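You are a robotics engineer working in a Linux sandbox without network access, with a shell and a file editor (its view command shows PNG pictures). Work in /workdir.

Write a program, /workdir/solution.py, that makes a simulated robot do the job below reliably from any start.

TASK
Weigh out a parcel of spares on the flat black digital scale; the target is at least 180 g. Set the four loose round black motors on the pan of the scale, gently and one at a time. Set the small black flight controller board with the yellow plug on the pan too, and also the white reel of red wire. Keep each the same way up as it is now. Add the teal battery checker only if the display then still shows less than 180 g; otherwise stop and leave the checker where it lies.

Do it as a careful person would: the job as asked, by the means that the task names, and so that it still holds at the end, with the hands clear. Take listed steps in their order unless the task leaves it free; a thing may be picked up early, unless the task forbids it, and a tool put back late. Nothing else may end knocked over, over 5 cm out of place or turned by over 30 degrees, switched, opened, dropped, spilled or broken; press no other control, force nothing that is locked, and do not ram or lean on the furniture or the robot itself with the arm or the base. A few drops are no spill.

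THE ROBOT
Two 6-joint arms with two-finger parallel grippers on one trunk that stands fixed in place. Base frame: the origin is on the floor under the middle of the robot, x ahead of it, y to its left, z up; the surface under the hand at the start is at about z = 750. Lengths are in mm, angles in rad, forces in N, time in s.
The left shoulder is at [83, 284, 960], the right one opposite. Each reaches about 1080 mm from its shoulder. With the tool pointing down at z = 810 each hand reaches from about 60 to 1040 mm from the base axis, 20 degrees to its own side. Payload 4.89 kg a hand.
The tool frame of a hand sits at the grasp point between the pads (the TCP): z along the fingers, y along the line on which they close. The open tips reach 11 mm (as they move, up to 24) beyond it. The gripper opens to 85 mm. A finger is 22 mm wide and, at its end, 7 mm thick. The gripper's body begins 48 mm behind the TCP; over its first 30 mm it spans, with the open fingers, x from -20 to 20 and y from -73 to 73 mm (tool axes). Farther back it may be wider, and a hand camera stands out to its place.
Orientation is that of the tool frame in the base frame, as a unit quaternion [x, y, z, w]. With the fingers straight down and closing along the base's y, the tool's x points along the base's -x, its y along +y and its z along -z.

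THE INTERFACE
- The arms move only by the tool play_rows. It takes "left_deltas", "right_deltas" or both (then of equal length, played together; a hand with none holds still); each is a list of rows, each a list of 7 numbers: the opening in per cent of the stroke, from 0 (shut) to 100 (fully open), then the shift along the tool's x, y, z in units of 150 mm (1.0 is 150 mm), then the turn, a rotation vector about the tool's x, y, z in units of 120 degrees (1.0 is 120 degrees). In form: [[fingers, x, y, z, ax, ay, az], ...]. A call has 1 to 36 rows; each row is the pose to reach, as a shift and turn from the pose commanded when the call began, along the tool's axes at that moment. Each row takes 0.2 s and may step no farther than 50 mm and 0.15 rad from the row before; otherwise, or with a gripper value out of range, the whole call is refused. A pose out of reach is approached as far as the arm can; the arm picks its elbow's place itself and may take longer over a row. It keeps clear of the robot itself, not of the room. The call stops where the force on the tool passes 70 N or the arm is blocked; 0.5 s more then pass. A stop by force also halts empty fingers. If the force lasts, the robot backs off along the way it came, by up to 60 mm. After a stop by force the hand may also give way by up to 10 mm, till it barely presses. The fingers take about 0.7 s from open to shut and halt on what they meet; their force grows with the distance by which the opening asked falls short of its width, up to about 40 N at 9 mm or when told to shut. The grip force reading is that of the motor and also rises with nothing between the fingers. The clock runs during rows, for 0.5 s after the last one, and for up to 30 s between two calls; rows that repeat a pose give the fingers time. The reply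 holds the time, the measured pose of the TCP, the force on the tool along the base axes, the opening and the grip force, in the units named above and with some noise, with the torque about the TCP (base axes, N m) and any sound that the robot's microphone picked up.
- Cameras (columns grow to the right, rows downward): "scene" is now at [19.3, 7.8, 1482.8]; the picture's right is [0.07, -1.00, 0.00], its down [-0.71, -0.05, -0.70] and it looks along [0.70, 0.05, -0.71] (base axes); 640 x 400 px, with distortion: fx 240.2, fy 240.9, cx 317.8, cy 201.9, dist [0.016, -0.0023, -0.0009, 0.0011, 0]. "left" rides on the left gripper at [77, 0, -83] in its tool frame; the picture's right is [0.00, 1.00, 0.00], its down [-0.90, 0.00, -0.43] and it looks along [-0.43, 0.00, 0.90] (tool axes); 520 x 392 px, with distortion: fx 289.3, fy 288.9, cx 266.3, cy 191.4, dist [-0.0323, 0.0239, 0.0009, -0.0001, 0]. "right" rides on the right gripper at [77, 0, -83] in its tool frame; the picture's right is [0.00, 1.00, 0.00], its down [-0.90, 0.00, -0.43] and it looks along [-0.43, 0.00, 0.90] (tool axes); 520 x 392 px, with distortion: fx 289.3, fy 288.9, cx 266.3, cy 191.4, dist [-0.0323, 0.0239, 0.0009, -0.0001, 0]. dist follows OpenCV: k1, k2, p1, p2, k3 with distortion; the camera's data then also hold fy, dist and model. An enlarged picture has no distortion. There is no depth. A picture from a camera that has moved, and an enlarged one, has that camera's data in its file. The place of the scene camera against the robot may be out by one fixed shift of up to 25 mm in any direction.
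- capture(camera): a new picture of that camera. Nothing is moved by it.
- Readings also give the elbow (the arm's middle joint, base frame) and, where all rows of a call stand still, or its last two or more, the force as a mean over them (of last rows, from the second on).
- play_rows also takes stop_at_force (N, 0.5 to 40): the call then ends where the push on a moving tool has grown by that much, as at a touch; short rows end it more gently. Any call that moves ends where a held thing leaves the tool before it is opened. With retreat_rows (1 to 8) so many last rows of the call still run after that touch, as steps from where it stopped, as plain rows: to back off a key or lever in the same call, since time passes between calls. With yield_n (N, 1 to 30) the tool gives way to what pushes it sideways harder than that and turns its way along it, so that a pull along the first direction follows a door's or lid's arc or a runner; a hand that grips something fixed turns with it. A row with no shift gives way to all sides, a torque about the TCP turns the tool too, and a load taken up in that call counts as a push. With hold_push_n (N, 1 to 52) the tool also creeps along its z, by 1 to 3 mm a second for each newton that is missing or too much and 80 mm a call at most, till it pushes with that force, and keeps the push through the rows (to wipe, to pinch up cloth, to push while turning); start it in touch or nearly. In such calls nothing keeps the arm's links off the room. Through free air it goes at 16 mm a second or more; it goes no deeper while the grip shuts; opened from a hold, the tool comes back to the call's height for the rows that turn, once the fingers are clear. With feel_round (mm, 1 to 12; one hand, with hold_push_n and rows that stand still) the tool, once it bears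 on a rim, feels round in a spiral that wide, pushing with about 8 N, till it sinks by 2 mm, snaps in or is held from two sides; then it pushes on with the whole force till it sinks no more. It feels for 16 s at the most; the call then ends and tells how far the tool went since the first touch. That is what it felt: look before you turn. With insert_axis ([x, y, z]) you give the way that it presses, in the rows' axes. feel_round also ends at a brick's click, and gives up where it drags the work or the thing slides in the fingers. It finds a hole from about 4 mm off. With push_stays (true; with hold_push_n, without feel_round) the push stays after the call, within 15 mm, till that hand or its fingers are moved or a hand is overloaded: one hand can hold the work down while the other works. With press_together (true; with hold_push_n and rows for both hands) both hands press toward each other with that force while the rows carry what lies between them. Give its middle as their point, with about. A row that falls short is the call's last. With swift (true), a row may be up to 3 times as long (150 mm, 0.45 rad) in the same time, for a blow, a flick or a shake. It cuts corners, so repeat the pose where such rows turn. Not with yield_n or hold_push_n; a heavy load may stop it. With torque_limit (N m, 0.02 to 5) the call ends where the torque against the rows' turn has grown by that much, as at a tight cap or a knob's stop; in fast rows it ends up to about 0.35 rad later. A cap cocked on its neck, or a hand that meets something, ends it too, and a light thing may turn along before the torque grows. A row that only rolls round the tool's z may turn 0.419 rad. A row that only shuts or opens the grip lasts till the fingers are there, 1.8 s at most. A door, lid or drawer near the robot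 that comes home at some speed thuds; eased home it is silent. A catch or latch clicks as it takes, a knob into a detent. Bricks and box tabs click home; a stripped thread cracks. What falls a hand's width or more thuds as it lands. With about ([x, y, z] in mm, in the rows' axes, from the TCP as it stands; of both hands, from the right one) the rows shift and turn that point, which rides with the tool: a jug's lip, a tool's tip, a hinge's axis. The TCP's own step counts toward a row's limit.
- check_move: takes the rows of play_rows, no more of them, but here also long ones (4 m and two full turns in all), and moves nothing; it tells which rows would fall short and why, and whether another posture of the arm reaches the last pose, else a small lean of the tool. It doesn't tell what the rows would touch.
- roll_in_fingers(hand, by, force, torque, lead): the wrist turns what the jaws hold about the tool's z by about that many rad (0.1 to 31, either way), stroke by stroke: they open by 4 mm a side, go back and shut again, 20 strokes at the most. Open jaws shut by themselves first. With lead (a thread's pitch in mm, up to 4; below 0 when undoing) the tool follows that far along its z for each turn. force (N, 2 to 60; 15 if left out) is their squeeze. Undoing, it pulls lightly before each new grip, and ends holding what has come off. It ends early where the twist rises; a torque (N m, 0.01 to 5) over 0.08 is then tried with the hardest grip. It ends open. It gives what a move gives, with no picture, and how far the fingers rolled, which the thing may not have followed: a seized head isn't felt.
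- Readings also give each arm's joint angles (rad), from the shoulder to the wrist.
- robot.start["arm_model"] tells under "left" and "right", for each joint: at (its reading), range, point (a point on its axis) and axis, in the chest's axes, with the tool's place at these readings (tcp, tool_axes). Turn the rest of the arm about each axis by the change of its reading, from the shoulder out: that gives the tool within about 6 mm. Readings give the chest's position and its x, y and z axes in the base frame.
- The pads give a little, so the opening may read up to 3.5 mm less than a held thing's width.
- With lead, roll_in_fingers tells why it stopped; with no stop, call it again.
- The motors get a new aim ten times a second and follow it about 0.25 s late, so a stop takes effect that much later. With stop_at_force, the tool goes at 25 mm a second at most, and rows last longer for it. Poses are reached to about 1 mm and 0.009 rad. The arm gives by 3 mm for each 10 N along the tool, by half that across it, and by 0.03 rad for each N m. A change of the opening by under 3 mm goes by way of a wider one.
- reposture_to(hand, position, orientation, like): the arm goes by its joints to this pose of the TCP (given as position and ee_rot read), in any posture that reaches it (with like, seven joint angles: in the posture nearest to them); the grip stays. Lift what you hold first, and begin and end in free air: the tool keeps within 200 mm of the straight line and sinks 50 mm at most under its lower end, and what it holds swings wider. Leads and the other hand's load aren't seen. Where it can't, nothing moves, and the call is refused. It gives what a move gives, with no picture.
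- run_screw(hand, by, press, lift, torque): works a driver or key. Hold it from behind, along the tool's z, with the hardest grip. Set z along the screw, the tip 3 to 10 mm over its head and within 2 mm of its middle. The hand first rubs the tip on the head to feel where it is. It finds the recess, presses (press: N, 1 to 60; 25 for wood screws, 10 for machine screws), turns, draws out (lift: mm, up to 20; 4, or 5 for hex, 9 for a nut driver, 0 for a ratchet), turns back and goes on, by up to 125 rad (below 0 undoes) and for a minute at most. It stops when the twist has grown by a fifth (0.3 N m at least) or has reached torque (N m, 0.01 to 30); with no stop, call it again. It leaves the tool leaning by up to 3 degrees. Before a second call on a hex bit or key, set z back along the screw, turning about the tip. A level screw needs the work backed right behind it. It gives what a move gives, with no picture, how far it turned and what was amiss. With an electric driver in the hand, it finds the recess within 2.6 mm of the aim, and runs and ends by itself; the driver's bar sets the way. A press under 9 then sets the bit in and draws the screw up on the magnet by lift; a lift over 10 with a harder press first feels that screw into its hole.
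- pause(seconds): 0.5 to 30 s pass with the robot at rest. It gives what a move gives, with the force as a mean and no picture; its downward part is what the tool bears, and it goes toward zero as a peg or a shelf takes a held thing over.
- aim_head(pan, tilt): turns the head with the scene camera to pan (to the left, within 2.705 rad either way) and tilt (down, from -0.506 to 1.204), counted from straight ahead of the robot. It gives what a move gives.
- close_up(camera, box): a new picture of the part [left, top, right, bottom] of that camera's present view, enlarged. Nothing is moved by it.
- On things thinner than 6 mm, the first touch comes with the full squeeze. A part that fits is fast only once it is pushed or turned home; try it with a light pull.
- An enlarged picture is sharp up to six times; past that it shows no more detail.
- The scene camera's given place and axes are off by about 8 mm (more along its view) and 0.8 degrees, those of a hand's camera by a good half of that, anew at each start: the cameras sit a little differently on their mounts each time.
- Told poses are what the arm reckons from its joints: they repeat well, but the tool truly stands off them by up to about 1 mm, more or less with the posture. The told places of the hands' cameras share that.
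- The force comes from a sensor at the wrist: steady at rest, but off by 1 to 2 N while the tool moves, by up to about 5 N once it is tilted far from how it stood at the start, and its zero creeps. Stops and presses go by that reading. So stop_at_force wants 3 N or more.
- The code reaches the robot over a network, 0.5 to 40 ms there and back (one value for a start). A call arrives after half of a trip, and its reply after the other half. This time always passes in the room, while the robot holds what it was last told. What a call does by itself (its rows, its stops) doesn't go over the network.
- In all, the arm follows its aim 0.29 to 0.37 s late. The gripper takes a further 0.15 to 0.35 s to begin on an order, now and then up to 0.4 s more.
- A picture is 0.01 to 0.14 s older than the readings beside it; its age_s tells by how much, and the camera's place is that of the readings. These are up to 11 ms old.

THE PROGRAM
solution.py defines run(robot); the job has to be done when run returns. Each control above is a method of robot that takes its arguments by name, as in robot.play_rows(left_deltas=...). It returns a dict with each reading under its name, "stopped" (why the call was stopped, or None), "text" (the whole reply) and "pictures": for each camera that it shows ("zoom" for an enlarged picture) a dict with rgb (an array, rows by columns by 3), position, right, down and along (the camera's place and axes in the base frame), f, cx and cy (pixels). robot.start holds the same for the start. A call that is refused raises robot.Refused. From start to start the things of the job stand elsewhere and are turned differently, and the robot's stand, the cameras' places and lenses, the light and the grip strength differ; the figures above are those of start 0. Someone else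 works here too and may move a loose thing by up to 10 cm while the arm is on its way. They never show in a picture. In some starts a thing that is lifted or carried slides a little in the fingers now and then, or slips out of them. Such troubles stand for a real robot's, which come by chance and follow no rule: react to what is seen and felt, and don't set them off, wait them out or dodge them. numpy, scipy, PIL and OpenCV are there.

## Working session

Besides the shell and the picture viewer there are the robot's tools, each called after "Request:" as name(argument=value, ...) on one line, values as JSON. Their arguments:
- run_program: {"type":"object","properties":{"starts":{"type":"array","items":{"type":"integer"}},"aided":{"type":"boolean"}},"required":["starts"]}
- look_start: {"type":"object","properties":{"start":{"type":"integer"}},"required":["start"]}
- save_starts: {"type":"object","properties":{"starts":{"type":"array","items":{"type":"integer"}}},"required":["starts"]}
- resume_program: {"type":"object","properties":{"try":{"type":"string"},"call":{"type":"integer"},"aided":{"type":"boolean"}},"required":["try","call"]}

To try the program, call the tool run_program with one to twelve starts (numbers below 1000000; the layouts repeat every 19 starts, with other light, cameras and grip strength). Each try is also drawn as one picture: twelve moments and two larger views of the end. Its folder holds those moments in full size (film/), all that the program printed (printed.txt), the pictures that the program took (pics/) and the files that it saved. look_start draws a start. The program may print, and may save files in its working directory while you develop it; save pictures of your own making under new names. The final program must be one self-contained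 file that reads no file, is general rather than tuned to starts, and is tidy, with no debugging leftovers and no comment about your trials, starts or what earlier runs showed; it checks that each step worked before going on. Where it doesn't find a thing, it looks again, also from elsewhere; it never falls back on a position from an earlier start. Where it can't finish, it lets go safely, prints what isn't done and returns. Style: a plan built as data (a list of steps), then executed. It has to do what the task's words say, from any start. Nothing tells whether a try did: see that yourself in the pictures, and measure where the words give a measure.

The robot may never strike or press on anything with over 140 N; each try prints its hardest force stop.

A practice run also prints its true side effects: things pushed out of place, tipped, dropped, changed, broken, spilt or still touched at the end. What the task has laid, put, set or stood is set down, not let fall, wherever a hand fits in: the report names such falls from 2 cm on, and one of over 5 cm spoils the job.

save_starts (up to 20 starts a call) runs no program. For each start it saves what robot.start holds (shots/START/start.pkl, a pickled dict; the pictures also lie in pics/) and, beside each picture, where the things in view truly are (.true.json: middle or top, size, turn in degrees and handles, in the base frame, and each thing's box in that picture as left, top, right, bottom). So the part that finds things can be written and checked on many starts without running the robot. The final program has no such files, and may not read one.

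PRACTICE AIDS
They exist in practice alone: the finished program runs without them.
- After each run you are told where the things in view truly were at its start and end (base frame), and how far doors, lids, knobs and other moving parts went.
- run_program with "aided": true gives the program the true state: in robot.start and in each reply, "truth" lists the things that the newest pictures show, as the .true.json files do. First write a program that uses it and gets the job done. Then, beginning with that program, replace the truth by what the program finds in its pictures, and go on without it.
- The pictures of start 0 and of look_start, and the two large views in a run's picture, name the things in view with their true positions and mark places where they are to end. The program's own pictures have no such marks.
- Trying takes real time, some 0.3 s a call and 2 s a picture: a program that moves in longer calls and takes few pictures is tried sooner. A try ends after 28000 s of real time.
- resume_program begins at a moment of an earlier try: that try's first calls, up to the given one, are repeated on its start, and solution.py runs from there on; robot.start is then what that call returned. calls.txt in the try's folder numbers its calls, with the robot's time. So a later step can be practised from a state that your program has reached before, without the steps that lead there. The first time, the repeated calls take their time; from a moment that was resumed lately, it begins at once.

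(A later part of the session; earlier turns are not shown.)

Request:
run_program(starts=[100,101,102,103,104,105,106,107,108,109,110,111])

```text
start 100: the program ran to its end; ended at 495 s after 297 calls; force stops 0; side effects: none; picture: runs/020_start100/film.png
truly, at the start (base frame, mm): wire reel middle [295.0, -266.0, 764.0], turned 172.0 degrees; digital scale pan top [540.0, 165.0, 768.0], turned 0.0 degrees; flight controller board middle [892.0, 69.0, 754.0], turned -101.0 degrees; spare motor middle [438.0, -2.0, 752.0], turned 73.0 degrees; spare motor middle [305.0, 69.0, 752.0], turned 87.0 degrees; blue prop nut middle [651.0, 398.0, 789.0], turned -90.0 degrees; yellow propeller middle [647.0, 410.0, 784.0], turned -90.0 degrees; green prop nut middle [715.0, 281.0, 789.0], turned -90.0 degrees; pink propeller middle [699.0, 280.0, 784.0], turned -90.0 degrees; rear right motor middle [651.0, 398.0, 772.0], turned to -0.0 degrees (shut 0.0, open 360.0); front battery strap middle [746.0, 382.0, 796.0], turned to 0.0 degrees (shut -20.0, open 20.0); front right motor middle [715.0, 281.0, 772.0], turned to -0.0 degrees (shut 0.0, open 360.0); pitch stick middle [589.0, -184.0, 804.0], turned to 0.0 degrees (shut -25.0, open 25.0); radio power switch middle [559.0, -143.0, 799.0], turned to -18.0 degrees (shut -18.0, open 18.0); rear battery strap middle [749.0, 420.0, 786.0], turned to 0.0 degrees (shut -20.0, open 20.0); pitch stick gimbal middle [589.0, -184.0, 786.0], turned to -0.0 degrees (shut -22.0, open 22.0)
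truly, at the end (base frame, mm): wire reel middle [501.0, 129.0, 782.0], turned 172.0 degrees; digital scale pan top [540.0, 165.0, 768.0], turned 0.0 degrees; flight controller board middle [573.0, 171.0, 772.0], turned -41.0 degrees; spare motor middle [521.0, 217.0, 770.0], turned 55.0 degrees; spare motor middle [596.0, 218.0, 770.0], turned 179.0 degrees; spare motor middle [558.0, 217.0, 770.0], turned 87.0 degrees; spare motor middle [484.0, 217.0, 770.0], turned 100.0 degrees; flux brush middle [525.0, -476.0, 758.0], turned 88.0 degrees; battery pack middle [558.0, -322.0, 766.0], turned 3.0 degrees; speed controller board middle [600.0, -510.0, 753.0], turned -82.0 degrees; spare motor's bell middle [484.0, 217.0, 780.0], turned to 0.5 degrees (shut 0.0, open 360.0); blue prop nut middle [651.0, 398.0, 789.0], turned -90.0 degrees; yellow propeller middle [647.0, 410.0, 784.0], turned -90.0 degrees; battery pack middle [560.0, -265.0, 764.0], turned -4.0 degrees; spare motor's bell middle [521.0, 217.0, 780.0], turned to 0.3 degrees (shut 0.0, open 360.0); test lead socket middle [613.0, -355.0, 754.0], turned -90.0 degrees
truly, parts that move: rear right motor turns from 0 (shut) to 360 (open) degrees: -0 at the start, -0 to -0 on the way, -0 at the end; front battery strap turns from -20 (shut) to 20 (open) degrees: 0 at the start, 0 to 0 on the way, 0 at the end; front right motor turns from 0 (shut) to 360 (open) degrees: -0 at the start, -0 to -0 on the way, -0 at the end; pitch stick turns from -25 (shut) to 25 (open) degrees: 0 at the start, 0 to 0 on the way, 0 at the end; radio power switch turns from -18 (shut) to 18 (open) degrees: -18 at the start, -18 to -18 on the way, -18 at the end; rear battery strap turns from -20 (shut) to 20 (open) degrees: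 0 at the start, 0 to 0 on the way, 0 at the end; pitch stick gimbal turns from -22 (shut) to 22 (open) degrees: -0 at the start, -0 to -0 on the way, -0 at the end; throttle stick turns from -25 (shut) to 25 (open) degrees: -25 at the start, -25 to -25 on the way, -25 at the end
Done: find and read the scale; 0 g.
Trouble (set motor 1 of 4 on the pan): the fingers shut to 0 mm, which is not the motor.
Done: set motor 1 of 4 on the pan; 31 g.
Done: set motor 2 of 4 on the pan; 62 g.
Done: set motor 3 of 4 on the pan; 93 g.
Done: set motor 4 of 4 on the pan; 124 g.
Done: set the flight controller board on the pan; 137 g.
Done: set the reel of red wire on the pan; 227 g.
Done: add the battery checker only if the display shows less than 180 g; 227 g.
Done: check the parcel; 227 g.

start 101: the program ran to its end; ended at 532 s after 333 calls; force stops 0; side effects: none; picture: runs/020_start101/film.png
truly, at the start (base frame, mm): wire reel middle [410.0, -386.0, 764.0], turned -131.0 degrees; digital scale pan top [490.0, 115.0, 768.0], turned 0.0 degrees; flight controller board middle [850.0, 16.0, 754.0], turned -82.0 degrees; spare motor middle [450.0, -65.0, 752.0], turned -176.0 degrees; spare motor middle [260.0, -36.0, 752.0], turned 106.0 degrees; pitch stick middle [539.0, -234.0, 804.0], turned to 0.0 degrees (shut -25.0, open 25.0); power supply switch middle [709.0, -389.0, 866.0], turned to -18.0 degrees (shut -18.0, open 18.0); pitch stick gimbal middle [539.0, -234.0, 786.0], turned to -0.0 degrees (shut -22.0, open 22.0); radio power switch middle [509.0, -193.0, 799.0], turned to -18.0 degrees (shut -18.0, open 18.0); battery pack middle [510.0, -315.0, 764.0], turned -4.0 degrees; battery pack middle [508.0, -372.0, 766.0], turned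 3.0 degrees; red battery wire middle [578.0, -325.0, 758.0]; black battery wire middle [579.0, -315.0, 758.0]; black battery wire middle [578.0, -363.0, 758.0]; red battery wire middle [579.0, -373.0, 758.0]; green prop nut middle [665.0, 231.0, 789.0], turned -90.0 degrees
truly, at the end (base frame, mm): wire reel middle [452.0, 81.0, 782.0], turned -70.0 degrees; digital scale pan top [490.0, 115.0, 768.0], turned 0.0 degrees; flight controller board middle [522.0, 121.0, 772.0], turned -44.0 degrees; spare motor middle [547.0, 169.0, 770.0], turned -170.0 degrees; spare motor middle [508.0, 169.0, 770.0], turned 138.0 degrees; spare motor middle [434.0, 169.0, 770.0], turned 107.0 degrees; spare motor middle [469.0, 168.0, 770.0], turned -148.0 degrees; battery pack middle [508.0, -372.0, 766.0], turned 3.0 degrees; flux brush middle [475.0, -526.0, 758.0], turned 88.0 degrees; battery pack middle [510.0, -315.0, 764.0], turned -4.0 degrees; test lead socket middle [563.0, -405.0, 754.0], turned -90.0 degrees; blue prop nut middle [601.0, 348.0, 789.0], turned -90.0 degrees; speed controller board middle [550.0, -560.0, 753.0], turned -82.0 degrees; red battery wire middle [579.0, -373.0, 758.0]; yellow propeller middle [597.0, 360.0, 784.0], turned -90.0 degrees; power board middle [585.0, -490.0, 753.0], turned -102.0 degrees
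truly, parts that move: pitch stick turns from -25 (shut) to 25 (open) degrees: 0 at the start, 0 to 0 on the way, 0 at the end; power supply switch turns from -18 (shut) to 18 (open) degrees: -18 at the start, -18 to -18 on the way, -18 at the end; pitch stick gimbal turns from -22 (shut) to 22 (open) degrees: -0 at the start, -0 to -0 on the way, -0 at the end; radio power switch turns from -18 (shut) to 18 (open) degrees: -18 at the start, -18 to -18 on the way, -18 at the end; digital scale tare button slides from 0 (shut) to 2 (open) mm: -0 at the start, -0 to -0 on the way, -0 at the end; spare motor's bell turns from 0 (shut) to 360 (open) degrees: -0 at the start, -0 to 1.5 on the way, 1.5 at the end; front right motor turns from 0 (shut) to 360 (open) degrees: -0 at the start, -0 to -0 on the way, -0 at the end; arm switch turns from -18 (shut) to 18 (open) degrees: -18 at the start, -18 to -18 on the way, -18 at the end
Done: find and read the scale; 0 g.
Trouble (set motor 1 of 4 on the pan): the motor has slipped out.
Done: set motor 1 of 4 on the pan; 31 g.
Trouble (set motor 2 of 4 on the pan): the motor is no longer under the hand.
Done: set motor 2 of 4 on the pan; 62 g.
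Done: set motor 3 of 4 on the pan; 93 g.
Done: set motor 4 of 4 on the pan; 124 g.
Done: set the flight controller board on the pan; 137 g.
Done: set the reel of red wire on the pan; 227 g.
Done: add the battery checker only if the display shows less than 180 g; 227 g.
Done: check the parcel; 227 g.

start 102: the program ran to its end; ended at 430 s after 247 calls; force stops 0; side effects: none; picture: runs/020_start102/film.png
truly, at the start (base frame, mm): wire reel middle [421.0, -131.0, 764.0], turned -87.0 degrees; digital scale pan top [540.0, 165.0, 768.0], turned 0.0 degrees; flight controller board middle [899.0, 87.0, 754.0], turned -144.0 degrees; spare motor middle [462.0, -26.0, 752.0], turned 146.0 degrees; spare motor middle [403.0, 1.0, 752.0], turned -22.0 degrees; spare motor middle [264.0, 200.0, 752.0], turned 19.0 degrees; pitch stick middle [589.0, -184.0, 804.0], turned to 0.0 degrees (shut -25.0, open 25.0); radio power switch middle [559.0, -143.0, 799.0], turned to -18.0 degrees (shut -18.0, open 18.0); pitch stick gimbal middle [589.0, -184.0, 786.0], turned to -0.0 degrees (shut -22.0, open 22.0); green prop nut middle [715.0, 281.0, 789.0], turned -90.0 degrees; throttle stick middle [571.0, -98.0, 802.0], turned to -25.0 degrees (shut -25.0, open 25.0); pink propeller middle [699.0, 280.0, 784.0], turned -90.0 degrees; blue prop nut middle [651.0, 398.0, 789.0], turned -90.0 degrees; battery pack middle [560.0, -265.0, 764.0], turned -4.0 degrees; yellow propeller middle [647.0, 410.0, 784.0], turned -90.0 degrees; radio controller middle [596.0, -139.0, 769.0], turned -84.0 degrees
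truly, at the end (base frame, mm): wire reel middle [580.0, 129.0, 782.0], turned -117.0 degrees; digital scale pan top [540.0, 165.0, 768.0], turned 0.0 degrees; flight controller board middle [507.0, 172.0, 772.0], turned 145.0 degrees; spare motor middle [558.0, 219.0, 770.0], turned 146.0 degrees; spare motor middle [522.0, 220.0, 770.0], turned -23.0 degrees; spare motor middle [597.0, 220.0, 770.0], turned -142.0 degrees; spare motor middle [484.0, 218.0, 770.0], turned -11.0 degrees; flux brush middle [525.0, -476.0, 758.0], turned 88.0 degrees; battery pack middle [558.0, -322.0, 766.0], turned 3.0 degrees; speed controller board middle [600.0, -510.0, 753.0], turned -82.0 degrees; spare motor's bell middle [484.0, 218.0, 780.0], turned to 0.2 degrees (shut 0.0, open 360.0); blue prop nut middle [651.0, 398.0, 789.0], turned -90.0 degrees; yellow propeller middle [647.0, 410.0, 784.0], turned -90.0 degrees; spare motor's bell middle [522.0, 220.0, 780.0], turned to 0.2 degrees (shut 0.0, open 360.0); battery pack middle [560.0, -265.0, 764.0], turned -4.0 degrees; test lead socket middle [613.0, -355.0, 754.0], turned -90.0 degrees
truly, parts that move: pitch stick turns from -25 (shut) to 25 (open) degrees: 0 at the start, 0 to 0 on the way, 0 at the end; radio power switch turns from -18 (shut) to 18 (open) degrees: -18 at the start, -18 to -18 on the way, -18 at the end; pitch stick gimbal turns from -22 (shut) to 22 (open) degrees: -0 at the start, -0 to -0 on the way, -0 at the end; throttle stick turns from -25 (shut) to 25 (open) degrees: -25 at the start, -25 to -25 on the way, -25 at the end; arm switch turns from -18 (shut) to 18 (open) degrees: -18 at the start, -18 to -18 on the way, -18 at the end; throttle stick gimbal turns from -22 (shut) to 22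 (open) degrees: -0 at the start, -0 to -0 on the way, -0 at the end; rear right motor turns from 0 (shut) to 360 (open) degrees: -0 at the start, -0 to -0 on the way, -0 at the end; digital scale tare button slides from 0 (shut) to 2 (open) mm: -0 at the start, -0 to -0 on the way, -0 at the end
Done: find and read the scale; 0 g.
Done: set motor 1 of 4 on the pan; 31 g.
Done: set motor 2 of 4 on the pan; 62 g.
Done: set motor 3 of 4 on the pan; 93 g.
Done: set motor 4 of 4 on the pan; 124 g.
Done: set the flight controller board on the pan; 137 g.
Done: set the reel of red wire on the pan; 227 g.
Done: add the battery checker only if the display shows less than 180 g; 227 g.
Done: check the parcel; 227 g.

start 103: the program ran to its end; ended at 497 s after 290 calls; force stops 0; side effects: none; picture: runs/020_start103/film.png
truly, at the start (base frame, mm): wire reel middle [336.0, -263.0, 764.0], turned 87.0 degrees; digital scale pan top [590.0, 215.0, 768.0], turned 0.0 degrees; flight controller board middle [962.0, 128.0, 754.0], turned -86.0 degrees; spare motor middle [501.0, -29.0, 752.0], turned 87.0 degrees; spare motor middle [453.0, -95.0, 752.0], turned -151.0 degrees; spare motor middle [329.0, 49.0, 752.0], turned -92.0 degrees; spare motor middle [407.0, 172.0, 752.0], turned -142.0 degrees; pitch stick middle [639.0, -134.0, 804.0], turned to 0.0 degrees (shut -25.0, open 25.0); digital scale middle [590.0, 197.0, 759.0], turned 0.0 degrees; radio power switch middle [609.0, -93.0, 799.0], turned to -18.0 degrees (shut -18.0, open 18.0); battery pack middle [610.0, -215.0, 764.0], turned -4.0 degrees; battery pack middle [608.0, -272.0, 766.0], turned 3.0 degrees; pitch stick gimbal middle [639.0, -134.0, 786.0], turned to -0.0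 degrees (shut -22.0, open 22.0); spare motor's bell middle [453.0, -95.0, 762.0], turned to 0.0 degrees (shut 0.0, open 360.0); digital scale tare button middle [645.0, 111.0, 769.0], slid to -0.0 (shut 0.0, open 2.0); throttle stick middle [621.0, -48.0, 802.0], turned to -25.0 degrees (shut -25.0, open 25.0)
truly, at the end (base frame, mm): wire reel middle [628.0, 179.0, 782.0], turned 56.0 degrees; digital scale pan top [590.0, 215.0, 768.0], turned 0.0 degrees; flight controller board middle [556.0, 221.0, 772.0], turned 141.0 degrees; spare motor middle [609.0, 268.0, 770.0], turned 87.0 degrees; spare motor middle [534.0, 269.0, 770.0], turned -152.0 degrees; spare motor middle [571.0, 268.0, 770.0], turned -92.0 degrees; spare motor middle [647.0, 267.0, 770.0], turned -138.0 degrees; flux brush middle [575.0, -426.0, 758.0], turned 88.0 degrees; spare motor's bell middle [534.0, 269.0, 780.0], turned to 0.1 degrees (shut 0.0, open 360.0); spare motor's bell middle [571.0, 268.0, 780.0], turned to 0.4 degrees (shut 0.0, open 360.0); spare motor's bell middle [609.0, 268.0, 780.0], turned to -0.0 degrees (shut 0.0, open 360.0); speed controller board middle [650.0, -460.0, 753.0], turned -82.0 degrees; battery pack middle [608.0, -272.0, 766.0], turned 3.0 degrees; blue prop nut middle [701.0, 448.0, 789.0], turned -90.0 degrees; soldering iron cord middle [660.0, -536.0, 757.0]; yellow propeller middle [697.0, 460.0, 784.0], turned -90.0 degrees
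truly, parts that move: pitch stick turns from -25 (shut) to 25 (open) degrees: 0 at the start, 0 to 0 on the way, 0 at the end; radio power switch turns from -18 (shut) to 18 (open) degrees: -18 at the start, -18 to -18 on the way, -18 at the end; pitch stick gimbal turns from -22 (shut) to 22 (open) degrees: -0 at the start, -0 to -0 on the way, -0 at the end; spare motor's bell turns from 0 (shut) to 360 (open) degrees: 0 at the start, -0.5 to 0 on the way, -0.5 at the end; digital scale tare button slides from 0 (shut) to 2 (open) mm: -0 at the start, -0 to -0 on the way, -0 at the end; throttle stick turns from -25 (shut) to 25 (open) degrees: -25 at the start, -25 to -25 on the way, -25 at the end; rear right motor turns from 0 (shut) to 360 (open) degrees: -0 at the start, -0 to -0 on the way, -0 at the end; front right motor turns from 0 (shut) to 360 (open) degrees: -0 at the start, -0 to -0 on the way, -0 at the end
Done: find and read the scale; 0 g.
Trouble (set motor 1 of 4 on the pan): the fingers shut to 0 mm, which is not the motor.
Done: set motor 1 of 4 on the pan; 31 g.
Done: set motor 2 of 4 on the pan; 62 g.
Done: set motor 3 of 4 on the pan; 93 g.
Done: set motor 4 of 4 on the pan; 124 g.
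Done: set the flight controller board on the pan; 137 g.
Done: set the reel of red wire on the pan; 227 g.
Done: add the battery checker only if the display shows less than 180 g; 227 g.
Done: check the parcel; 227 g.

start 104: the program ran to its end; ended at 533 s after 336 calls; force stops 0; side effects: none; picture: runs/020_start104/film.png
truly, at the start (base frame, mm): wire reel middle [328.0, -363.0, 764.0], turned 89.0 degrees; digital scale pan top [540.0, 165.0, 768.0], turned 0.0 degrees; flight controller board middle [931.0, 116.0, 754.0], turned 15.0 degrees; spare motor middle [253.0, -85.0, 752.0], turned -34.0 degrees; spare motor middle [249.0, 42.0, 752.0], turned -54.0 degrees; spare motor middle [366.0, 82.0, 752.0], turned 4.0 degrees; green prop nut middle [715.0, 281.0, 789.0], turned -90.0 degrees; pink propeller middle [699.0, 280.0, 784.0], turned -90.0 degrees; front battery strap middle [746.0, 382.0, 796.0], turned to 0.0 degrees (shut -20.0, open 20.0); front right motor middle [715.0, 281.0, 772.0], turned to -0.0 degrees (shut 0.0, open 360.0); blue prop nut middle [651.0, 398.0, 789.0], turned -90.0 degrees; yellow propeller middle [647.0, 410.0, 784.0], turned -90.0 degrees; rear battery strap middle [749.0, 420.0, 786.0], turned to 0.0 degrees (shut -20.0, open 20.0); racing drone middle [751.0, 401.0, 782.0], turned 28.0 degrees; rear right motor middle [651.0, 398.0, 772.0], turned to -0.0 degrees (shut 0.0, open 360.0); power supply switch middle [759.0, -339.0, 866.0], turned to -18.0 degrees (shut -18.0, open 18.0)
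truly, at the end (base frame, mm): wire reel middle [500.0, 128.0, 782.0], turned 59.0 degrees; digital scale pan top [540.0, 165.0, 768.0], turned 0.0 degrees; flight controller board middle [573.0, 172.0, 772.0], turned -38.0 degrees; spare motor middle [559.0, 218.0, 770.0], turned 5.0 degrees; spare motor middle [486.0, 217.0, 770.0], turned -92.0 degrees; spare motor middle [524.0, 219.0, 770.0], turned -53.0 degrees; spare motor middle [598.0, 217.0, 770.0], turned -26.0 degrees; flux brush middle [525.0, -476.0, 758.0], turned 88.0 degrees; battery pack middle [558.0, -322.0, 766.0], turned 3.0 degrees; speed controller board middle [600.0, -510.0, 753.0], turned -82.0 degrees; spare motor's bell middle [486.0, 217.0, 780.0], turned to 0.6 degrees (shut 0.0, open 360.0); blue prop nut middle [651.0, 398.0, 789.0], turned -90.0 degrees; yellow propeller middle [647.0, 410.0, 784.0], turned -90.0 degrees; battery pack middle [560.0, -265.0, 764.0], turned -4.0 degrees; test lead socket middle [613.0, -355.0, 754.0], turned -90.0 degrees; power board middle [635.0, -440.0, 753.0], turned -102.0 degrees
truly, parts that move: front battery strap turns from -20 (shut) to 20 (open) degrees: 0 at the start, 0 to 0 on the way, 0 at the end; front right motor turns from 0 (shut) to 360 (open) degrees: -0 at the start, -0 to -0 on the way, -0 at the end; rear battery strap turns from -20 (shut) to 20 (open) degrees: 0 at the start, 0 to 0 on the way, 0 at the end; rear right motor turns from 0 (shut) to 360 (open) degrees: -0 at the start, -0 to -0 on the way, -0 at the end; power supply switch turns from -18 (shut) to 18 (open) degrees: -18 at the start, -18 to -18 on the way, -18 at the end; voltage dial turns from -100 (shut) to 100 (open) degrees: -100 at the start, -100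 to -100 on the way, -100 at the end; pitch stick turns from -25 (shut) to 25 (open) degrees: 0 at the start, 0 to 0 on the way, 0 at the end; digital scale tare button slides from 0 (shut) to 2 (open) mm: -0 at the start, -0 to -0 on the way, -0 at the end
Done: find and read the scale; 0 g.
Done: set motor 1 of 4 on the pan; 31 g.
Done: set motor 2 of 4 on the pan; 62 g.
Done: set motor 3 of 4 on the pan; 93 g.
Trouble (set motor 4 of 4 on the pan): the right arm was stopped: stopped in row 16 (right hand): the held thing left the tool; the commanded pose is now the measured one.
Done: set motor 4 of 4 on the pan; 124 g.
Done: set the flight controller board on the pan; 137 g.
Done: set the reel of red wire on the pan; 227 g.
Done: add the battery checker only if the display shows less than 180 g; 227 g.
Done: check the parcel; 227 g.

start 105: the program ran to its end; ended at 505 s after 327 calls; force stops 0; side effects: none; picture: runs/020_start105/film.png
truly, at the start (base frame, mm): wire reel middle [362.0, -355.0, 764.0], turned -136.0 degrees; digital scale pan top [540.0, 165.0, 768.0], turned 0.0 degrees; flight controller board middle [952.0, 100.0, 754.0], turned -84.0 degrees; pitch stick middle [589.0, -184.0, 804.0], turned to 0.0 degrees (shut -25.0, open 25.0); charger start key middle [769.0, -206.0, 808.0], slid to -0.0 (shut 0.0, open 2.0); pitch stick gimbal middle [589.0, -184.0, 786.0], turned to -0.0 degrees (shut -22.0, open 22.0); charger mode dial middle [728.0, -207.0, 775.0], turned to 50.0 degrees (shut -50.0, open 50.0); radio power switch middle [559.0, -143.0, 799.0], turned to -18.0 degrees (shut -18.0, open 18.0); black battery wire middle [629.0, -265.0, 758.0]; red battery wire middle [628.0, -275.0, 758.0];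 red pack's plug middle [673.0, -273.0, 754.0], turned -94.0 degrees; voltage dial middle [726.0, -339.0, 786.0], turned to -100.0 degrees (shut -100.0, open 100.0); arm switch middle [615.0, -85.0, 799.0], turned to -18.0 degrees (shut -18.0, open 18.0); throttle stick middle [571.0, -98.0, 802.0], turned to -25.0 degrees (shut -25.0, open 25.0); battery pack middle [560.0, -265.0, 764.0], turned -4.0 degrees; radio controller middle [596.0, -139.0, 769.0], turned -84.0 degrees
truly, at the end (base frame, mm): wire reel middle [581.0, 128.0, 782.0], turned -170.0 degrees; digital scale pan top [540.0, 165.0, 768.0], turned 0.0 degrees; flight controller board middle [506.0, 173.0, 772.0], turned 141.0 degrees; spare motor middle [558.0, 220.0, 770.0], turned -168.0 degrees; spare motor middle [485.0, 218.0, 770.0], turned 85.0 degrees; spare motor middle [522.0, 219.0, 770.0], turned 52.0 degrees; spare motor middle [598.0, 219.0, 770.0], turned 149.0 degrees; flux brush middle [525.0, -476.0, 758.0], turned 88.0 degrees; battery pack middle [558.0, -322.0, 766.0], turned 3.0 degrees; speed controller board middle [600.0, -510.0, 753.0], turned -82.0 degrees; spare motor's bell middle [485.0, 218.0, 780.0], turned to 0.3 degrees (shut 0.0, open 360.0); blue prop nut middle [651.0, 398.0, 789.0], turned -90.0 degrees; yellow propeller middle [647.0, 410.0, 784.0], turned -90.0 degrees; battery pack middle [560.0, -265.0, 764.0], turned -4.0 degrees; test lead socket middle [613.0, -355.0, 754.0], turned -90.0 degrees; spare motor's bell middle [522.0, 219.0, 780.0], turned to 0.1 degrees (shut 0.0, open 360.0)
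truly, parts that move: pitch stick turns from -25 (shut) to 25 (open) degrees: 0 at the start, 0 to 0 on the way, 0 at the end; charger start key slides from 0 (shut) to 2 (open) mm: -0 at the start, -0 to -0 on the way, -0 at the end; pitch stick gimbal turns from -22 (shut) to 22 (open) degrees: -0 at the start, -0 to -0 on the way, -0 at the end; charger mode dial turns from -50 (shut) to 50 (open) degrees: 50 at the start, 50 to 50 on the way, 50 at the end; radio power switch turns from -18 (shut) to 18 (open) degrees: -18 at the start, -18 to -18 on the way, -18 at the end; voltage dial turns from -100 (shut) to 100 (open) degrees: -100 at the start, -100 to -100 on the way, -100 at the end; arm switch turns from -18 (shut) to 18 (open) degrees: -18 at the start, -18 to -18 on the way, -18 at the end; throttle stick turns from -25 (shut) to 25 (open) degrees: -25 at the start, -25 to -25 on the way, -25 at the end
Done: find and read the scale; 0 g.
Done: set motor 1 of 4 on the pan; 31 g.
Done: set motor 2 of 4 on the pan; 62 g.
Done: set motor 3 of 4 on the pan; 93 g.
Done: set motor 4 of 4 on the pan; 124 g.
Done: set the flight controller board on the pan; 137 g.
Trouble (set the reel of red wire on the pan): the wire reel is no longer under the hand.
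Done: set the reel of red wire on the pan; 227 g.
Done: add the battery checker only if the display shows less than 180 g; 227 g.
Done: check the parcel; 227 g.

start 106: the program ran to its end; ended at 525 s after 316 calls; force stops 0; side effects: none; picture: runs/020_start106/film.png
truly, at the start (base frame, mm): wire reel middle [408.0, -306.0, 764.0], turned -14.0 degrees; digital scale pan top [540.0, 165.0, 768.0], turned 0.0 degrees; flight controller board middle [916.0, 105.0, 754.0], turned -102.0 degrees; spare motor middle [268.0, -49.0, 752.0], turned -40.0 degrees; spare motor middle [393.0, 86.0, 752.0], turned -139.0 degrees; spare motor middle [392.0, 157.0, 752.0], turned -151.0 degrees; power supply switch middle [759.0, -339.0, 866.0], turned to -18.0 degrees (shut -18.0, open 18.0); voltage dial middle [726.0, -339.0, 786.0], turned to -100.0 degrees (shut -100.0, open 100.0); bench power supply middle [798.0, -340.0, 802.0], turned -91.0 degrees; soldering station switch middle [775.0, -486.0, 843.0], turned to -18.0 degrees (shut -18.0, open 18.0); blue prop nut middle [651.0, 398.0, 789.0], turned -90.0 degrees; green prop nut middle [715.0, 281.0, 789.0], turned -90.0 degrees; yellow propeller middle [647.0, 410.0, 784.0], turned -90.0 degrees; pink propeller middle [699.0, 280.0, 784.0], turned -90.0 degrees; charger start key middle [769.0, -206.0, 808.0], slid to -0.0 (shut 0.0, open 2.0); rear right motor middle [651.0, 398.0, 772.0], turned to -0.0 degrees (shut 0.0, open 360.0)
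truly, at the end (base frame, mm): wire reel middle [500.0, 126.0, 782.0], turned 46.0 degrees; digital scale pan top [540.0, 165.0, 768.0], turned 0.0 degrees; flight controller board middle [573.0, 171.0, 772.0], turned -41.0 degrees; spare motor middle [520.0, 218.0, 770.0], turned 125.0 degrees; spare motor middle [484.0, 217.0, 770.0], turned -69.0 degrees; spare motor middle [557.0, 218.0, 770.0], turned -140.0 degrees; spare motor middle [597.0, 217.0, 770.0], turned -151.0 degrees; flux brush middle [525.0, -476.0, 758.0], turned 88.0 degrees; battery pack middle [558.0, -322.0, 766.0], turned 3.0 degrees; speed controller board middle [600.0, -510.0, 753.0], turned -82.0 degrees; spare motor's bell middle [484.0, 217.0, 780.0], turned to 0.1 degrees (shut 0.0, open 360.0); blue prop nut middle [651.0, 398.0, 789.0], turned -90.0 degrees; yellow propeller middle [647.0, 410.0, 784.0], turned -90.0 degrees; spare motor's bell middle [520.0, 218.0, 780.0], turned to -0.3 degrees (shut 0.0, open 360.0); battery pack middle [560.0, -265.0, 764.0], turned -4.0 degrees; rear right motor middle [651.0, 398.0, 772.0], turned to -0.0 degrees (shut 0.0, open 360.0)
truly, parts that move: power supply switch turns from -18 (shut) to 18 (open) degrees: -18 at the start, -18 to -18 on the way, -18 at the end; voltage dial turns from -100 (shut) to 100 (open) degrees: -100 at the start, -100 to -100 on the way, -100 at the end; soldering station switch turns from -18 (shut) to 18 (open) degrees: -18 at the start, -18 to -18 on the way, -18 at the end; charger start key slides from 0 (shut) to 2 (open) mm: -0 at the start, -0 to -0 on the way, -0 at the end; rear right motor turns from 0 (shut) to 360 (open) degrees: -0 at the start, -0 to -0 on the way, -0 at the end; digital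 scale tare button slides from 0 (shut) to 2 (open) mm: -0 at the start, -0 to -0 on the way, -0 at the end; spare motor's bell turns from 0 (shut) to 360 (open) degrees: 0 at the start, 0 to 0 on the way, -0 at the end; spare motor's bell turns from 0 (shut) to 360 (open) degrees: 0 at the start, 0 to 0 on the way, 0 at the end
Done: find and read the scale; 0 g.
Done: set motor 1 of 4 on the pan; 31 g.
Done: set motor 2 of 4 on the pan; 62 g.
Done: set motor 3 of 4 on the pan; 93 g.
Trouble (set motor 4 of 4 on the pan): the left arm was stopped: stopped in row 9 (left hand): the held thing left the tool; the commanded pose is now the measured one.
Trouble (set motor 4 of 4 on the pan): the left arm was stopped: stopped in row 8 (left hand): the held thing left the tool; the commanded pose is now the measured one.
Done: set motor 4 of 4 on the pan; 124 g.
Done: set the flight controller board on the pan; 137 g.
Done: set the reel of red wire on the pan; 227 g.
Done: add the battery checker only if the display shows less than 180 g; 227 g.
Done: check the parcel; 227 g.

start 107: the program ran to its end; ended at 461 s after 248 calls; force stops 0; side effects: none; picture: runs/020_start107/film.png
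truly, at the start (base frame, mm): wire reel middle [338.0, -186.0, 764.0], turned 140.0 degrees; digital scale pan top [490.0, 215.0, 768.0], turned 0.0 degrees; flight controller board middle [893.0, 165.0, 754.0], turned -85.0 degrees; spare motor middle [436.0, -44.0, 752.0], turned 107.0 degrees; spare motor middle [365.0, 100.0, 752.0], turned -51.0 degrees; spare motor middle [303.0, 145.0, 752.0], turned -65.0 degrees; spare motor middle [242.0, 198.0, 752.0], turned 58.0 degrees; blue prop nut middle [601.0, 448.0, 789.0], turned -90.0 degrees; yellow propeller middle [597.0, 460.0, 784.0], turned -90.0 degrees; drone's battery socket middle [638.0, 538.0, 791.0], turned 61.0 degrees; rear right motor middle [601.0, 448.0, 772.0], turned to -0.0 degrees (shut 0.0, open 360.0); front battery strap middle [696.0, 432.0, 796.0], turned to 0.0 degrees (shut -20.0, open 20.0); black drone power wire middle [661.0, 520.0, 781.0]; red drone power wire middle [658.0, 520.0, 778.0]; rear battery strap middle [699.0, 470.0, 786.0], turned to 0.0 degrees (shut -20.0, open 20.0); pitch stick middle [539.0, -134.0, 804.0], turned to 0.0 degrees (shut -25.0, open 25.0)
truly, at the end (base frame, mm): wire reel middle [452.0, 179.0, 782.0], turned -161.0 degrees; digital scale pan top [490.0, 215.0, 768.0], turned 0.0 degrees; flight controller board middle [523.0, 222.0, 772.0], turned -39.0 degrees; spare motor middle [433.0, 261.0, 770.0], turned 107.0 degrees; spare motor middle [547.0, 269.0, 770.0], turned -51.0 degrees; spare motor middle [507.0, 269.0, 770.0], turned -64.0 degrees; spare motor middle [471.0, 269.0, 770.0], turned 58.0 degrees; flux brush middle [475.0, -426.0, 758.0], turned 88.0 degrees; blue prop nut middle [601.0, 448.0, 789.0], turned -90.0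 degrees; speed controller board middle [550.0, -460.0, 753.0], turned -82.0 degrees; spare motor's bell middle [433.0, 261.0, 780.0], turned to -0.1 degrees (shut 0.0, open 360.0); spare motor's bell middle [471.0, 269.0, 780.0], turned to 0.1 degrees (shut 0.0, open 360.0); yellow propeller middle [597.0, 460.0, 784.0], turned -90.0 degrees; spare motor's bell middle [507.0, 269.0, 780.0], turned to -1.3 degrees (shut 0.0, open 360.0); rear right motor middle [601.0, 448.0, 772.0], turned to -0.0 degrees (shut 0.0, open 360.0); soldering iron cord middle [560.0, -536.0, 757.0]
truly, parts that move: rear right motor turns from 0 (shut) to 360 (open) degrees: -0 at the start, -0 to -0 on the way, -0 at the end; front battery strap turns from -20 (shut) to 20 (open) degrees: 0 at the start, 0 to 0 on the way, 0 at the end; rear battery strap turns from -20 (shut) to 20 (open) degrees: 0 at the start, 0 to 0 on the way, 0 at the end; pitch stick turns from -25 (shut) to 25 (open) degrees: 0 at the start, 0 to 0 on the way, 0 at the end; radio power switch turns from -18 (shut) to 18 (open) degrees: -18 at the start, -18 to -18 on the way, -18 at the end; pitch stick gimbal turns from -22 (shut) to 22 (open) degrees: -0 at the start, -0 to -0 on the way, -0 at the end; throttle stick turns from -25 (shut) to 25 (open) degrees: -25 at the start, -25 to -25 on the way, -25 at the end; arm switch turns from -18 (shut) to 18 (open) degrees: -18 at the start, -18 to -18 on the way, -18 at the end
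Done: find and read the scale; 0 g.
Done: set motor 1 of 4 on the pan; 31 g.
Done: set motor 2 of 4 on the pan; 62 g.
Done: set motor 3 of 4 on the pan; 93 g.
Done: set motor 4 of 4 on the pan; 124 g.
Done: set the flight controller board on the pan; 137 g.
Done: set the reel of red wire on the pan; 227 g.
Done: add the battery checker only if the display shows less than 180 g; 227 g.
Done: check the parcel; 227 g.

start 108: the program ran to its end; ended at 521 s after 342 calls; force stops 0; side effects: none; picture: runs/020_start108/film.png
truly, at the start (base frame, mm): wire reel middle [257.0, -271.0, 764.0], turned 101.0 degrees; digital scale pan top [540.0, 215.0, 768.0], turned 0.0 degrees; flight controller board middle [937.0, 172.0, 754.0], turned 166.0 degrees; spare motor middle [423.0, 116.0, 752.0], turned -97.0 degrees; pitch stick middle [589.0, -134.0, 804.0], turned to 0.0 degrees (shut -25.0, open 25.0); throttle stick middle [571.0, -48.0, 802.0], turned to -25.0 degrees (shut -25.0, open 25.0); arm switch middle [615.0, -35.0, 799.0], turned to -18.0 degrees (shut -18.0, open 18.0); pitch stick gimbal middle [589.0, -134.0, 786.0], turned to -0.0 degrees (shut -22.0, open 22.0); throttle stick gimbal middle [579.0, -47.0, 786.0], turned to -0.0 degrees (shut -22.0, open 22.0); radio controller middle [596.0, -89.0, 769.0], turned -84.0 degrees; blue prop nut middle [651.0, 448.0, 789.0], turned -90.0 degrees; yellow propeller middle [647.0, 460.0, 784.0], turned -90.0 degrees; battery pack middle [560.0, -215.0, 764.0], turned -4.0 degrees; drone's battery socket middle [688.0, 538.0, 791.0], turned 61.0 degrees; rear right motor middle [651.0, 448.0, 772.0], turned to -0.0 degrees (shut 0.0, open 360.0); black battery wire middle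 [629.0, -215.0, 758.0]
truly, at the end (base frame, mm): wire reel middle [581.0, 178.0, 782.0], turned 69.0 degrees; digital scale pan top [540.0, 215.0, 768.0], turned 0.0 degrees; flight controller board middle [505.0, 221.0, 772.0], turned 141.0 degrees; spare motor middle [597.0, 268.0, 770.0], turned -97.0 degrees; spare motor middle [484.0, 268.0, 770.0], turned 13.0 degrees; spare motor middle [521.0, 267.0, 770.0], turned -22.0 degrees; spare motor middle [558.0, 267.0, 770.0], turned -20.0 degrees; flux brush middle [525.0, -426.0, 758.0], turned 88.0 degrees; spare motor's bell middle [484.0, 268.0, 780.0], turned to 0.0 degrees (shut 0.0, open 360.0); spare motor's bell middle [521.0, 267.0, 780.0], turned to 0.0 degrees (shut 0.0, open 360.0); speed controller board middle [600.0, -460.0, 753.0], turned -82.0 degrees; spare motor's bell middle [558.0, 267.0, 780.0], turned to 0.6 degrees (shut 0.0, open 360.0); blue prop nut middle [651.0, 448.0, 789.0], turned -90.0 degrees; yellow propeller middle [647.0, 460.0, 784.0], turned -90.0 degrees; battery pack middle [558.0, -272.0, 766.0], turned 3.0 degrees; soldering iron cord middle [610.0, -536.0, 757.0]
truly, parts that move: pitch stick turns from -25 (shut) to 25 (open) degrees: 0 at the start, 0 to 0 on the way, 0 at the end; throttle stick turns from -25 (shut) to 25 (open) degrees: -25 at the start, -25 to -25 on the way, -25 at the end; arm switch turns from -18 (shut) to 18 (open) degrees: -18 at the start, -18 to -18 on the way, -18 at the end; pitch stick gimbal turns from -22 (shut) to 22 (open) degrees: -0 at the start, -0 to -0 on the way, -0 at the end; throttle stick gimbal turns from -22 (shut) to 22 (open) degrees: -0 at the start, -0 to -0 on the way, -0 at the end; rear right motor turns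 from 0 (shut) to 360 (open) degrees: -0 at the start, -0 to -0 on the way, -0 at the end; spare motor's bell turns from 0 (shut) to 360 (open) degrees: 0 at the start, -0.2 to 0.6 on the way, 0 at the end; digital scale tare button slides from 0 (shut) to 2 (open) mm: -0 at the start, -0 to -0 on the way, -0 at the end
Done: find and read the scale; 0 g.
Done: set motor 1 of 4 on the pan; 31 g.
Done: set motor 2 of 4 on the pan; 62 g.
Trouble (set motor 3 of 4 on the pan): the left arm was stopped: stopped in row 9 (left hand): the held thing left the tool; the commanded pose is now the measured one.
Trouble (set motor 3 of 4 on the pan): the left arm was stopped: stopped in row 7 (left hand): the held thing left the tool; the commanded pose is now the measured one.
Done: set motor 3 of 4 on the pan; 93 g.
Done: set motor 4 of 4 on the pan; 124 g.
Done: set the flight controller board on the pan; 137 g.
Done: set the reel of red wire on the pan; 227 g.
Done: add the battery checker only if the display shows less than 180 g; 227 g.
Done: check the parcel; 227 g.

start 109: the program ran to its end; ended at 444 s after 266 calls; force stops 0; side effects: none; picture: runs/020_start109/film.png
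truly, at the start (base frame, mm): wire reel middle [446.0, -211.0, 764.0], turned 43.0 degrees; digital scale pan top [590.0, 165.0, 768.0], turned 0.0 degrees; flight controller board middle [988.0, 117.0, 754.0], turned 171.0 degrees; spare motor middle [456.0, -19.0, 752.0], turned 160.0 degrees; spare motor middle [311.0, -39.0, 752.0], turned 174.0 degrees; spare motor middle [321.0, 62.0, 752.0], turned 73.0 degrees; digital scale middle [590.0, 147.0, 759.0], turned 0.0 degrees; pitch stick middle [639.0, -184.0, 804.0], turned to 0.0 degrees (shut -25.0, open 25.0); throttle stick middle [621.0, -98.0, 802.0], turned to -25.0 degrees (shut -25.0, open 25.0); green prop nut middle [765.0, 280.0, 789.0], turned -90.0 degrees; pink propeller middle [749.0, 280.0, 784.0], turned -90.0 degrees; blue prop nut middle [701.0, 398.0, 789.0], turned -90.0 degrees; pitch stick gimbal middle [639.0, -184.0, 786.0], turned to -0.0 degrees (shut -22.0, open 22.0); throttle stick gimbal middle [629.0, -97.0, 786.0], turned to -0.0 degrees (shut -22.0, open 22.0); yellow propeller middle [697.0, 410.0, 784.0], turned -90.0 degrees; front right motor middle [765.0, 280.0, 772.0], turned to -0.0 degrees (shut 0.0, open 360.0)
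truly, at the end (base frame, mm): wire reel middle [629.0, 129.0, 782.0], turned -18.0 degrees; digital scale pan top [590.0, 165.0, 768.0], turned 0.0 degrees; flight controller board middle [556.0, 170.0, 772.0], turned 142.0 degrees; spare motor middle [648.0, 218.0, 770.0], turned -170.0 degrees; spare motor middle [535.0, 217.0, 770.0], turned 144.0 degrees; spare motor middle [572.0, 217.0, 770.0], turned 72.0 degrees; spare motor middle [609.0, 218.0, 770.0], turned -161.0 degrees; flux brush middle [575.0, -476.0, 758.0], turned 88.0 degrees; battery pack middle [608.0, -322.0, 766.0], turned 3.0 degrees; spare motor's bell middle [535.0, 217.0, 780.0], turned to -0.3 degrees (shut 0.0, open 360.0); speed controller board middle [650.0, -510.0, 753.0], turned -82.0 degrees; battery checker middle [350.0, -190.0, 761.0], turned -90.0 degrees; spare motor's bell middle [572.0, 217.0, 780.0], turned to 0.5 degrees (shut 0.0, open 360.0); battery pack middle [610.0, -265.0, 764.0], turned -4.0 degrees; blue prop nut middle [701.0, 398.0, 789.0], turned -90.0 degrees; yellow propeller middle [697.0, 410.0, 784.0], turned -90.0 degrees
truly, parts that move: pitch stick turns from -25 (shut) to 25 (open) degrees: 0 at the start, 0 to 0 on the way, 0 at the end; throttle stick turns from -25 (shut) to 25 (open) degrees: -25 at the start, -25 to -25 on the way, -25 at the end; pitch stick gimbal turns from -22 (shut) to 22 (open) degrees: -0 at the start, -0 to -0 on the way, -0 at the end; throttle stick gimbal turns from -22 (shut) to 22 (open) degrees: -0 at the start, -0 to -0 on the way, -0 at the end; front right motor turns from 0 (shut) to 360 (open) degrees: -0 at the start, -0 to -0 on the way, -0 at the end; spare motor's bell turns from 0 (shut) to 360 (open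) degrees: 0 at the start, -0.1 to 0.5 on the way, 0.5 at the end; rear right motor turns from 0 (shut) to 360 (open) degrees: -0 at the start, -0 to -0 on the way, -0 at the end; digital scale tare button slides from 0 (shut) to 2 (open) mm: -0 at the start, -0 to -0 on the way, -0 at the end
Done: find and read the scale; 0 g.
Done: set motor 1 of 4 on the pan; 31 g.
Done: set motor 2 of 4 on the pan; 62 g.
Done: set motor 3 of 4 on the pan; 93 g.
Done: set motor 4 of 4 on the pan; 124 g.
Done: set the flight controller board on the pan; 137 g.
Done: set the reel of red wire on the pan; 227 g.
Done: add the battery checker only if the display shows less than 180 g; 227 g.
Done: check the parcel; 227 g.

start 110: the program ran to its end; ended at 589 s after 370 calls; force stops 0; side effects: none; picture: runs/020_start110/film.png
truly, at the start (base frame, mm): wire reel middle [322.0, -407.0, 764.0], turned 17.0 degrees; digital scale pan top [490.0, 115.0, 768.0], turned 0.0 degrees; flight controller board middle [916.0, 186.0, 754.0], turned -91.0 degrees; spare motor middle [326.0, -106.0, 752.0], turned 162.0 degrees; spare motor middle [245.0, -21.0, 752.0], turned 83.0 degrees; spare motor middle [252.0, 21.0, 752.0], turned 123.0 degrees; spare motor middle [243.0, 66.0, 752.0], turned -78.0 degrees; power supply switch middle [709.0, -389.0, 866.0], turned to -18.0 degrees (shut -18.0, open 18.0); soldering station switch middle [725.0, -536.0, 843.0], turned to -18.0 degrees (shut -18.0, open 18.0); bench power supply middle [748.0, -390.0, 802.0], turned -91.0 degrees; voltage dial middle [676.0, -389.0, 786.0], turned to -100.0 degrees (shut -100.0, open 100.0); digital scale middle [490.0, 97.0, 759.0], turned 0.0 degrees; neon aerial holder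 middle [644.0, 117.0, 782.0], turned 25.0 degrees; green prop nut middle [665.0, 231.0, 789.0], turned -90.0 degrees; pink propeller middle [649.0, 230.0, 784.0], turned -90.0 degrees; digital scale tare button middle [545.0, 11.0, 769.0], slid to -0.0 (shut 0.0, open 2.0)
truly, at the end (base frame, mm): wire reel middle [530.0, 77.0, 782.0], turned -13.0 degrees; digital scale pan top [490.0, 115.0, 768.0], turned 0.0 degrees; flight controller board middle [457.0, 120.0, 772.0], turned 141.0 degrees; spare motor middle [509.0, 167.0, 770.0], turned 162.0 degrees; spare motor middle [472.0, 167.0, 770.0], turned 83.0 degrees; spare motor middle [547.0, 167.0, 770.0], turned 136.0 degrees; spare motor middle [433.0, 168.0, 770.0], turned -64.0 degrees; battery pack middle [508.0, -372.0, 766.0], turned 3.0 degrees; flux brush middle [475.0, -526.0, 758.0], turned 88.0 degrees; battery pack middle [510.0, -315.0, 764.0], turned -4.0 degrees; test lead socket middle [563.0, -405.0, 754.0], turned -90.0 degrees; blue prop nut middle [601.0, 348.0, 789.0], turned -90.0 degrees; speed controller board middle [550.0, -560.0, 753.0], turned -82.0 degrees; red battery wire middle [579.0, -374.0, 758.0]; yellow propeller middle [597.0, 360.0, 784.0], turned -90.0 degrees; power board middle [585.0, -490.0, 753.0], turned -102.0 degrees
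truly, parts that move: power supply switch turns from -18 (shut) to 18 (open) degrees: -18 at the start, -18 to -18 on the way, -18 at the end; soldering station switch turns from -18 (shut) to 18 (open) degrees: -18 at the start, -18 to -18 on the way, -18 at the end; voltage dial turns from -100 (shut) to 100 (open) degrees: -100 at the start, -100 to -100 on the way, -100 at the end; digital scale tare button slides from 0 (shut) to 2 (open) mm: -0 at the start, -0 to -0 on the way, -0 at the end; charger start key slides from 0 (shut) to 2 (open) mm: -0 at the start, -0 to -0 on the way, -0 at the end; heat dial turns from -90 (shut) to 90 (open) degrees: -90 at the start, -90 to -90 on the way, -90 at the end; front right motor turns from 0 (shut) to 360 (open) degrees: -0 at the start, -0 to -0 on the way, -0 at the end; arm switch turns from -18 (shut) to 18 (open) degrees: -18 at the start, -18 to -18 on the way, -18 at the end
Done: find and read the scale; 0 g.
Done: set motor 1 of 4 on the pan; 31 g.
Done: set motor 2 of 4 on the pan; 62 g.
Done: set motor 3 of 4 on the pan; 93 g.
Trouble (set motor 4 of 4 on the pan): the left arm was stopped: stopped in row 10 (left hand): the held thing left the tool; the commanded pose is now the measured one.
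Trouble (set motor 4 of 4 on the pan): the left arm was stopped: stopped in row 7 (left hand): the held thing left the tool; the commanded pose is now the measured one.
Done: set motor 4 of 4 on the pan; 124 g.
Done: set the flight controller board on the pan; 137 g.
Done: set the reel of red wire on the pan; 227 g.
Done: add the battery checker only if the display shows less than 180 g; 227 g.
Done: check the parcel; 227 g.

start 111: the program ran to its end; ended at 565 s after 337 calls; force stops 0; side effects: none; picture: runs/020_start111/film.png
truly, at the start (base frame, mm): wire reel middle [399.0, -338.0, 764.0], turned -109.0 degrees; digital scale pan top [540.0, 115.0, 768.0], turned 0.0 degrees; flight controller board middle [905.0, 43.0, 754.0], turned -85.0 degrees; spare motor middle [398.0, -95.0, 752.0], turned 11.0 degrees; pitch stick middle [589.0, -234.0, 804.0], turned to 0.0 degrees (shut -25.0, open 25.0); digital scale middle [540.0, 97.0, 759.0], turned 0.0 degrees; green prop nut middle [715.0, 231.0, 789.0], turned -90.0 degrees; neon aerial holder middle [694.0, 117.0, 782.0], turned 25.0 degrees; pink propeller middle [699.0, 230.0, 784.0], turned -90.0 degrees; pitch stick gimbal middle [589.0, -234.0, 786.0], turned to -0.0 degrees (shut -22.0, open 22.0); digital scale tare button middle [595.0, 11.0, 769.0], slid to -0.0 (shut 0.0, open 2.0); front right motor middle [715.0, 231.0, 772.0], turned to -0.0 degrees (shut 0.0, open 360.0); throttle stick middle [571.0, -148.0, 802.0], turned to -25.0 degrees (shut -25.0, open 25.0); battery pack middle [560.0, -315.0, 764.0], turned -4.0 degrees; throttle stick gimbal middle [579.0, -147.0, 786.0], turned to -0.0 degrees (shut -22.0, open 22.0); slim video transmitter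 middle [744.0, 113.0, 755.0], turned 25.0 degrees
truly, at the end (base frame, mm): wire reel middle [579.0, 79.0, 782.0], turned -138.0 degrees; digital scale pan top [540.0, 115.0, 768.0], turned 0.0 degrees; flight controller board middle [506.0, 123.0, 772.0], turned 140.0 degrees; spare motor middle [600.0, 169.0, 770.0], turned 11.0 degrees; spare motor middle [485.0, 170.0, 770.0], turned 87.0 degrees; spare motor middle [521.0, 170.0, 770.0], turned -23.0 degrees; spare motor middle [556.0, 169.0, 770.0], turned 173.0 degrees; flux brush middle [525.0, -526.0, 758.0], turned 88.0 degrees; battery pack middle [558.0, -372.0, 766.0], turned 3.0 degrees; battery pack middle [560.0, -315.0, 764.0], turned -4.0 degrees; test lead socket middle [613.0, -405.0, 754.0], turned -90.0 degrees; speed controller board middle [600.0, -560.0, 753.0], turned -82.0 degrees; battery checker middle [300.0, -240.0, 761.0], turned -90.0 degrees; red battery wire middle [629.0, -374.0, 758.0]; power board middle [635.0, -490.0, 753.0], turned -102.0 degrees; black battery wire middle [628.0, -363.0, 758.0]
truly, parts that move: pitch stick turns from -25 (shut) to 25 (open) degrees: 0 at the start, 0 to 0 on the way, 0 at the end; pitch stick gimbal turns from -22 (shut) to 22 (open) degrees: -0 at the start, -0 to -0 on the way, -0 at the end; digital scale tare button slides from 0 (shut) to 2 (open) mm: -0 at the start, -0 to -0 on the way, -0 at the end; front right motor turns from 0 (shut) to 360 (open) degrees: -0 at the start, -0 to -0 on the way, -0 at the end; throttle stick turns from -25 (shut) to 25 (open) degrees: -25 at the start, -25 to -25 on the way, -25 at the end; throttle stick gimbal turns from -22 (shut) to 22 (open) degrees: -0 at the start, -0 to -0 on the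 way, -0 at the end; arm switch turns from -18 (shut) to 18 (open) degrees: -18 at the start, -18 to -18 on the way, -18 at the end; power supply switch turns from -18 (shut) to 18 (open) degrees: -18 at the start, -18 to -18 on the way, -18 at the end
Done: find and read the scale; 0 g.
Done: set motor 1 of 4 on the pan; 31 g.
Done: set motor 2 of 4 on the pan; 62 g.
Done: set motor 3 of 4 on the pan; 93 g.
Done: set motor 4 of 4 on the pan; 124 g.
Trouble (set the flight controller board on the pan): the left arm was stopped: stopped in row 5 (left hand): the held thing left the tool; the commanded pose is now the measured one.
Done: set the flight controller board on the pan; 137 g.
Trouble (set the reel of red wire on the pan): the right arm was stopped: stopped in row 14 (right hand): the held thing left the tool; the commanded pose is now the measured one.
Done: set the reel of red wire on the pan; 227 g.
Done: add the battery checker only if the display shows less than 180 g; 227 g.
Done: check the parcel; 227 g.
```

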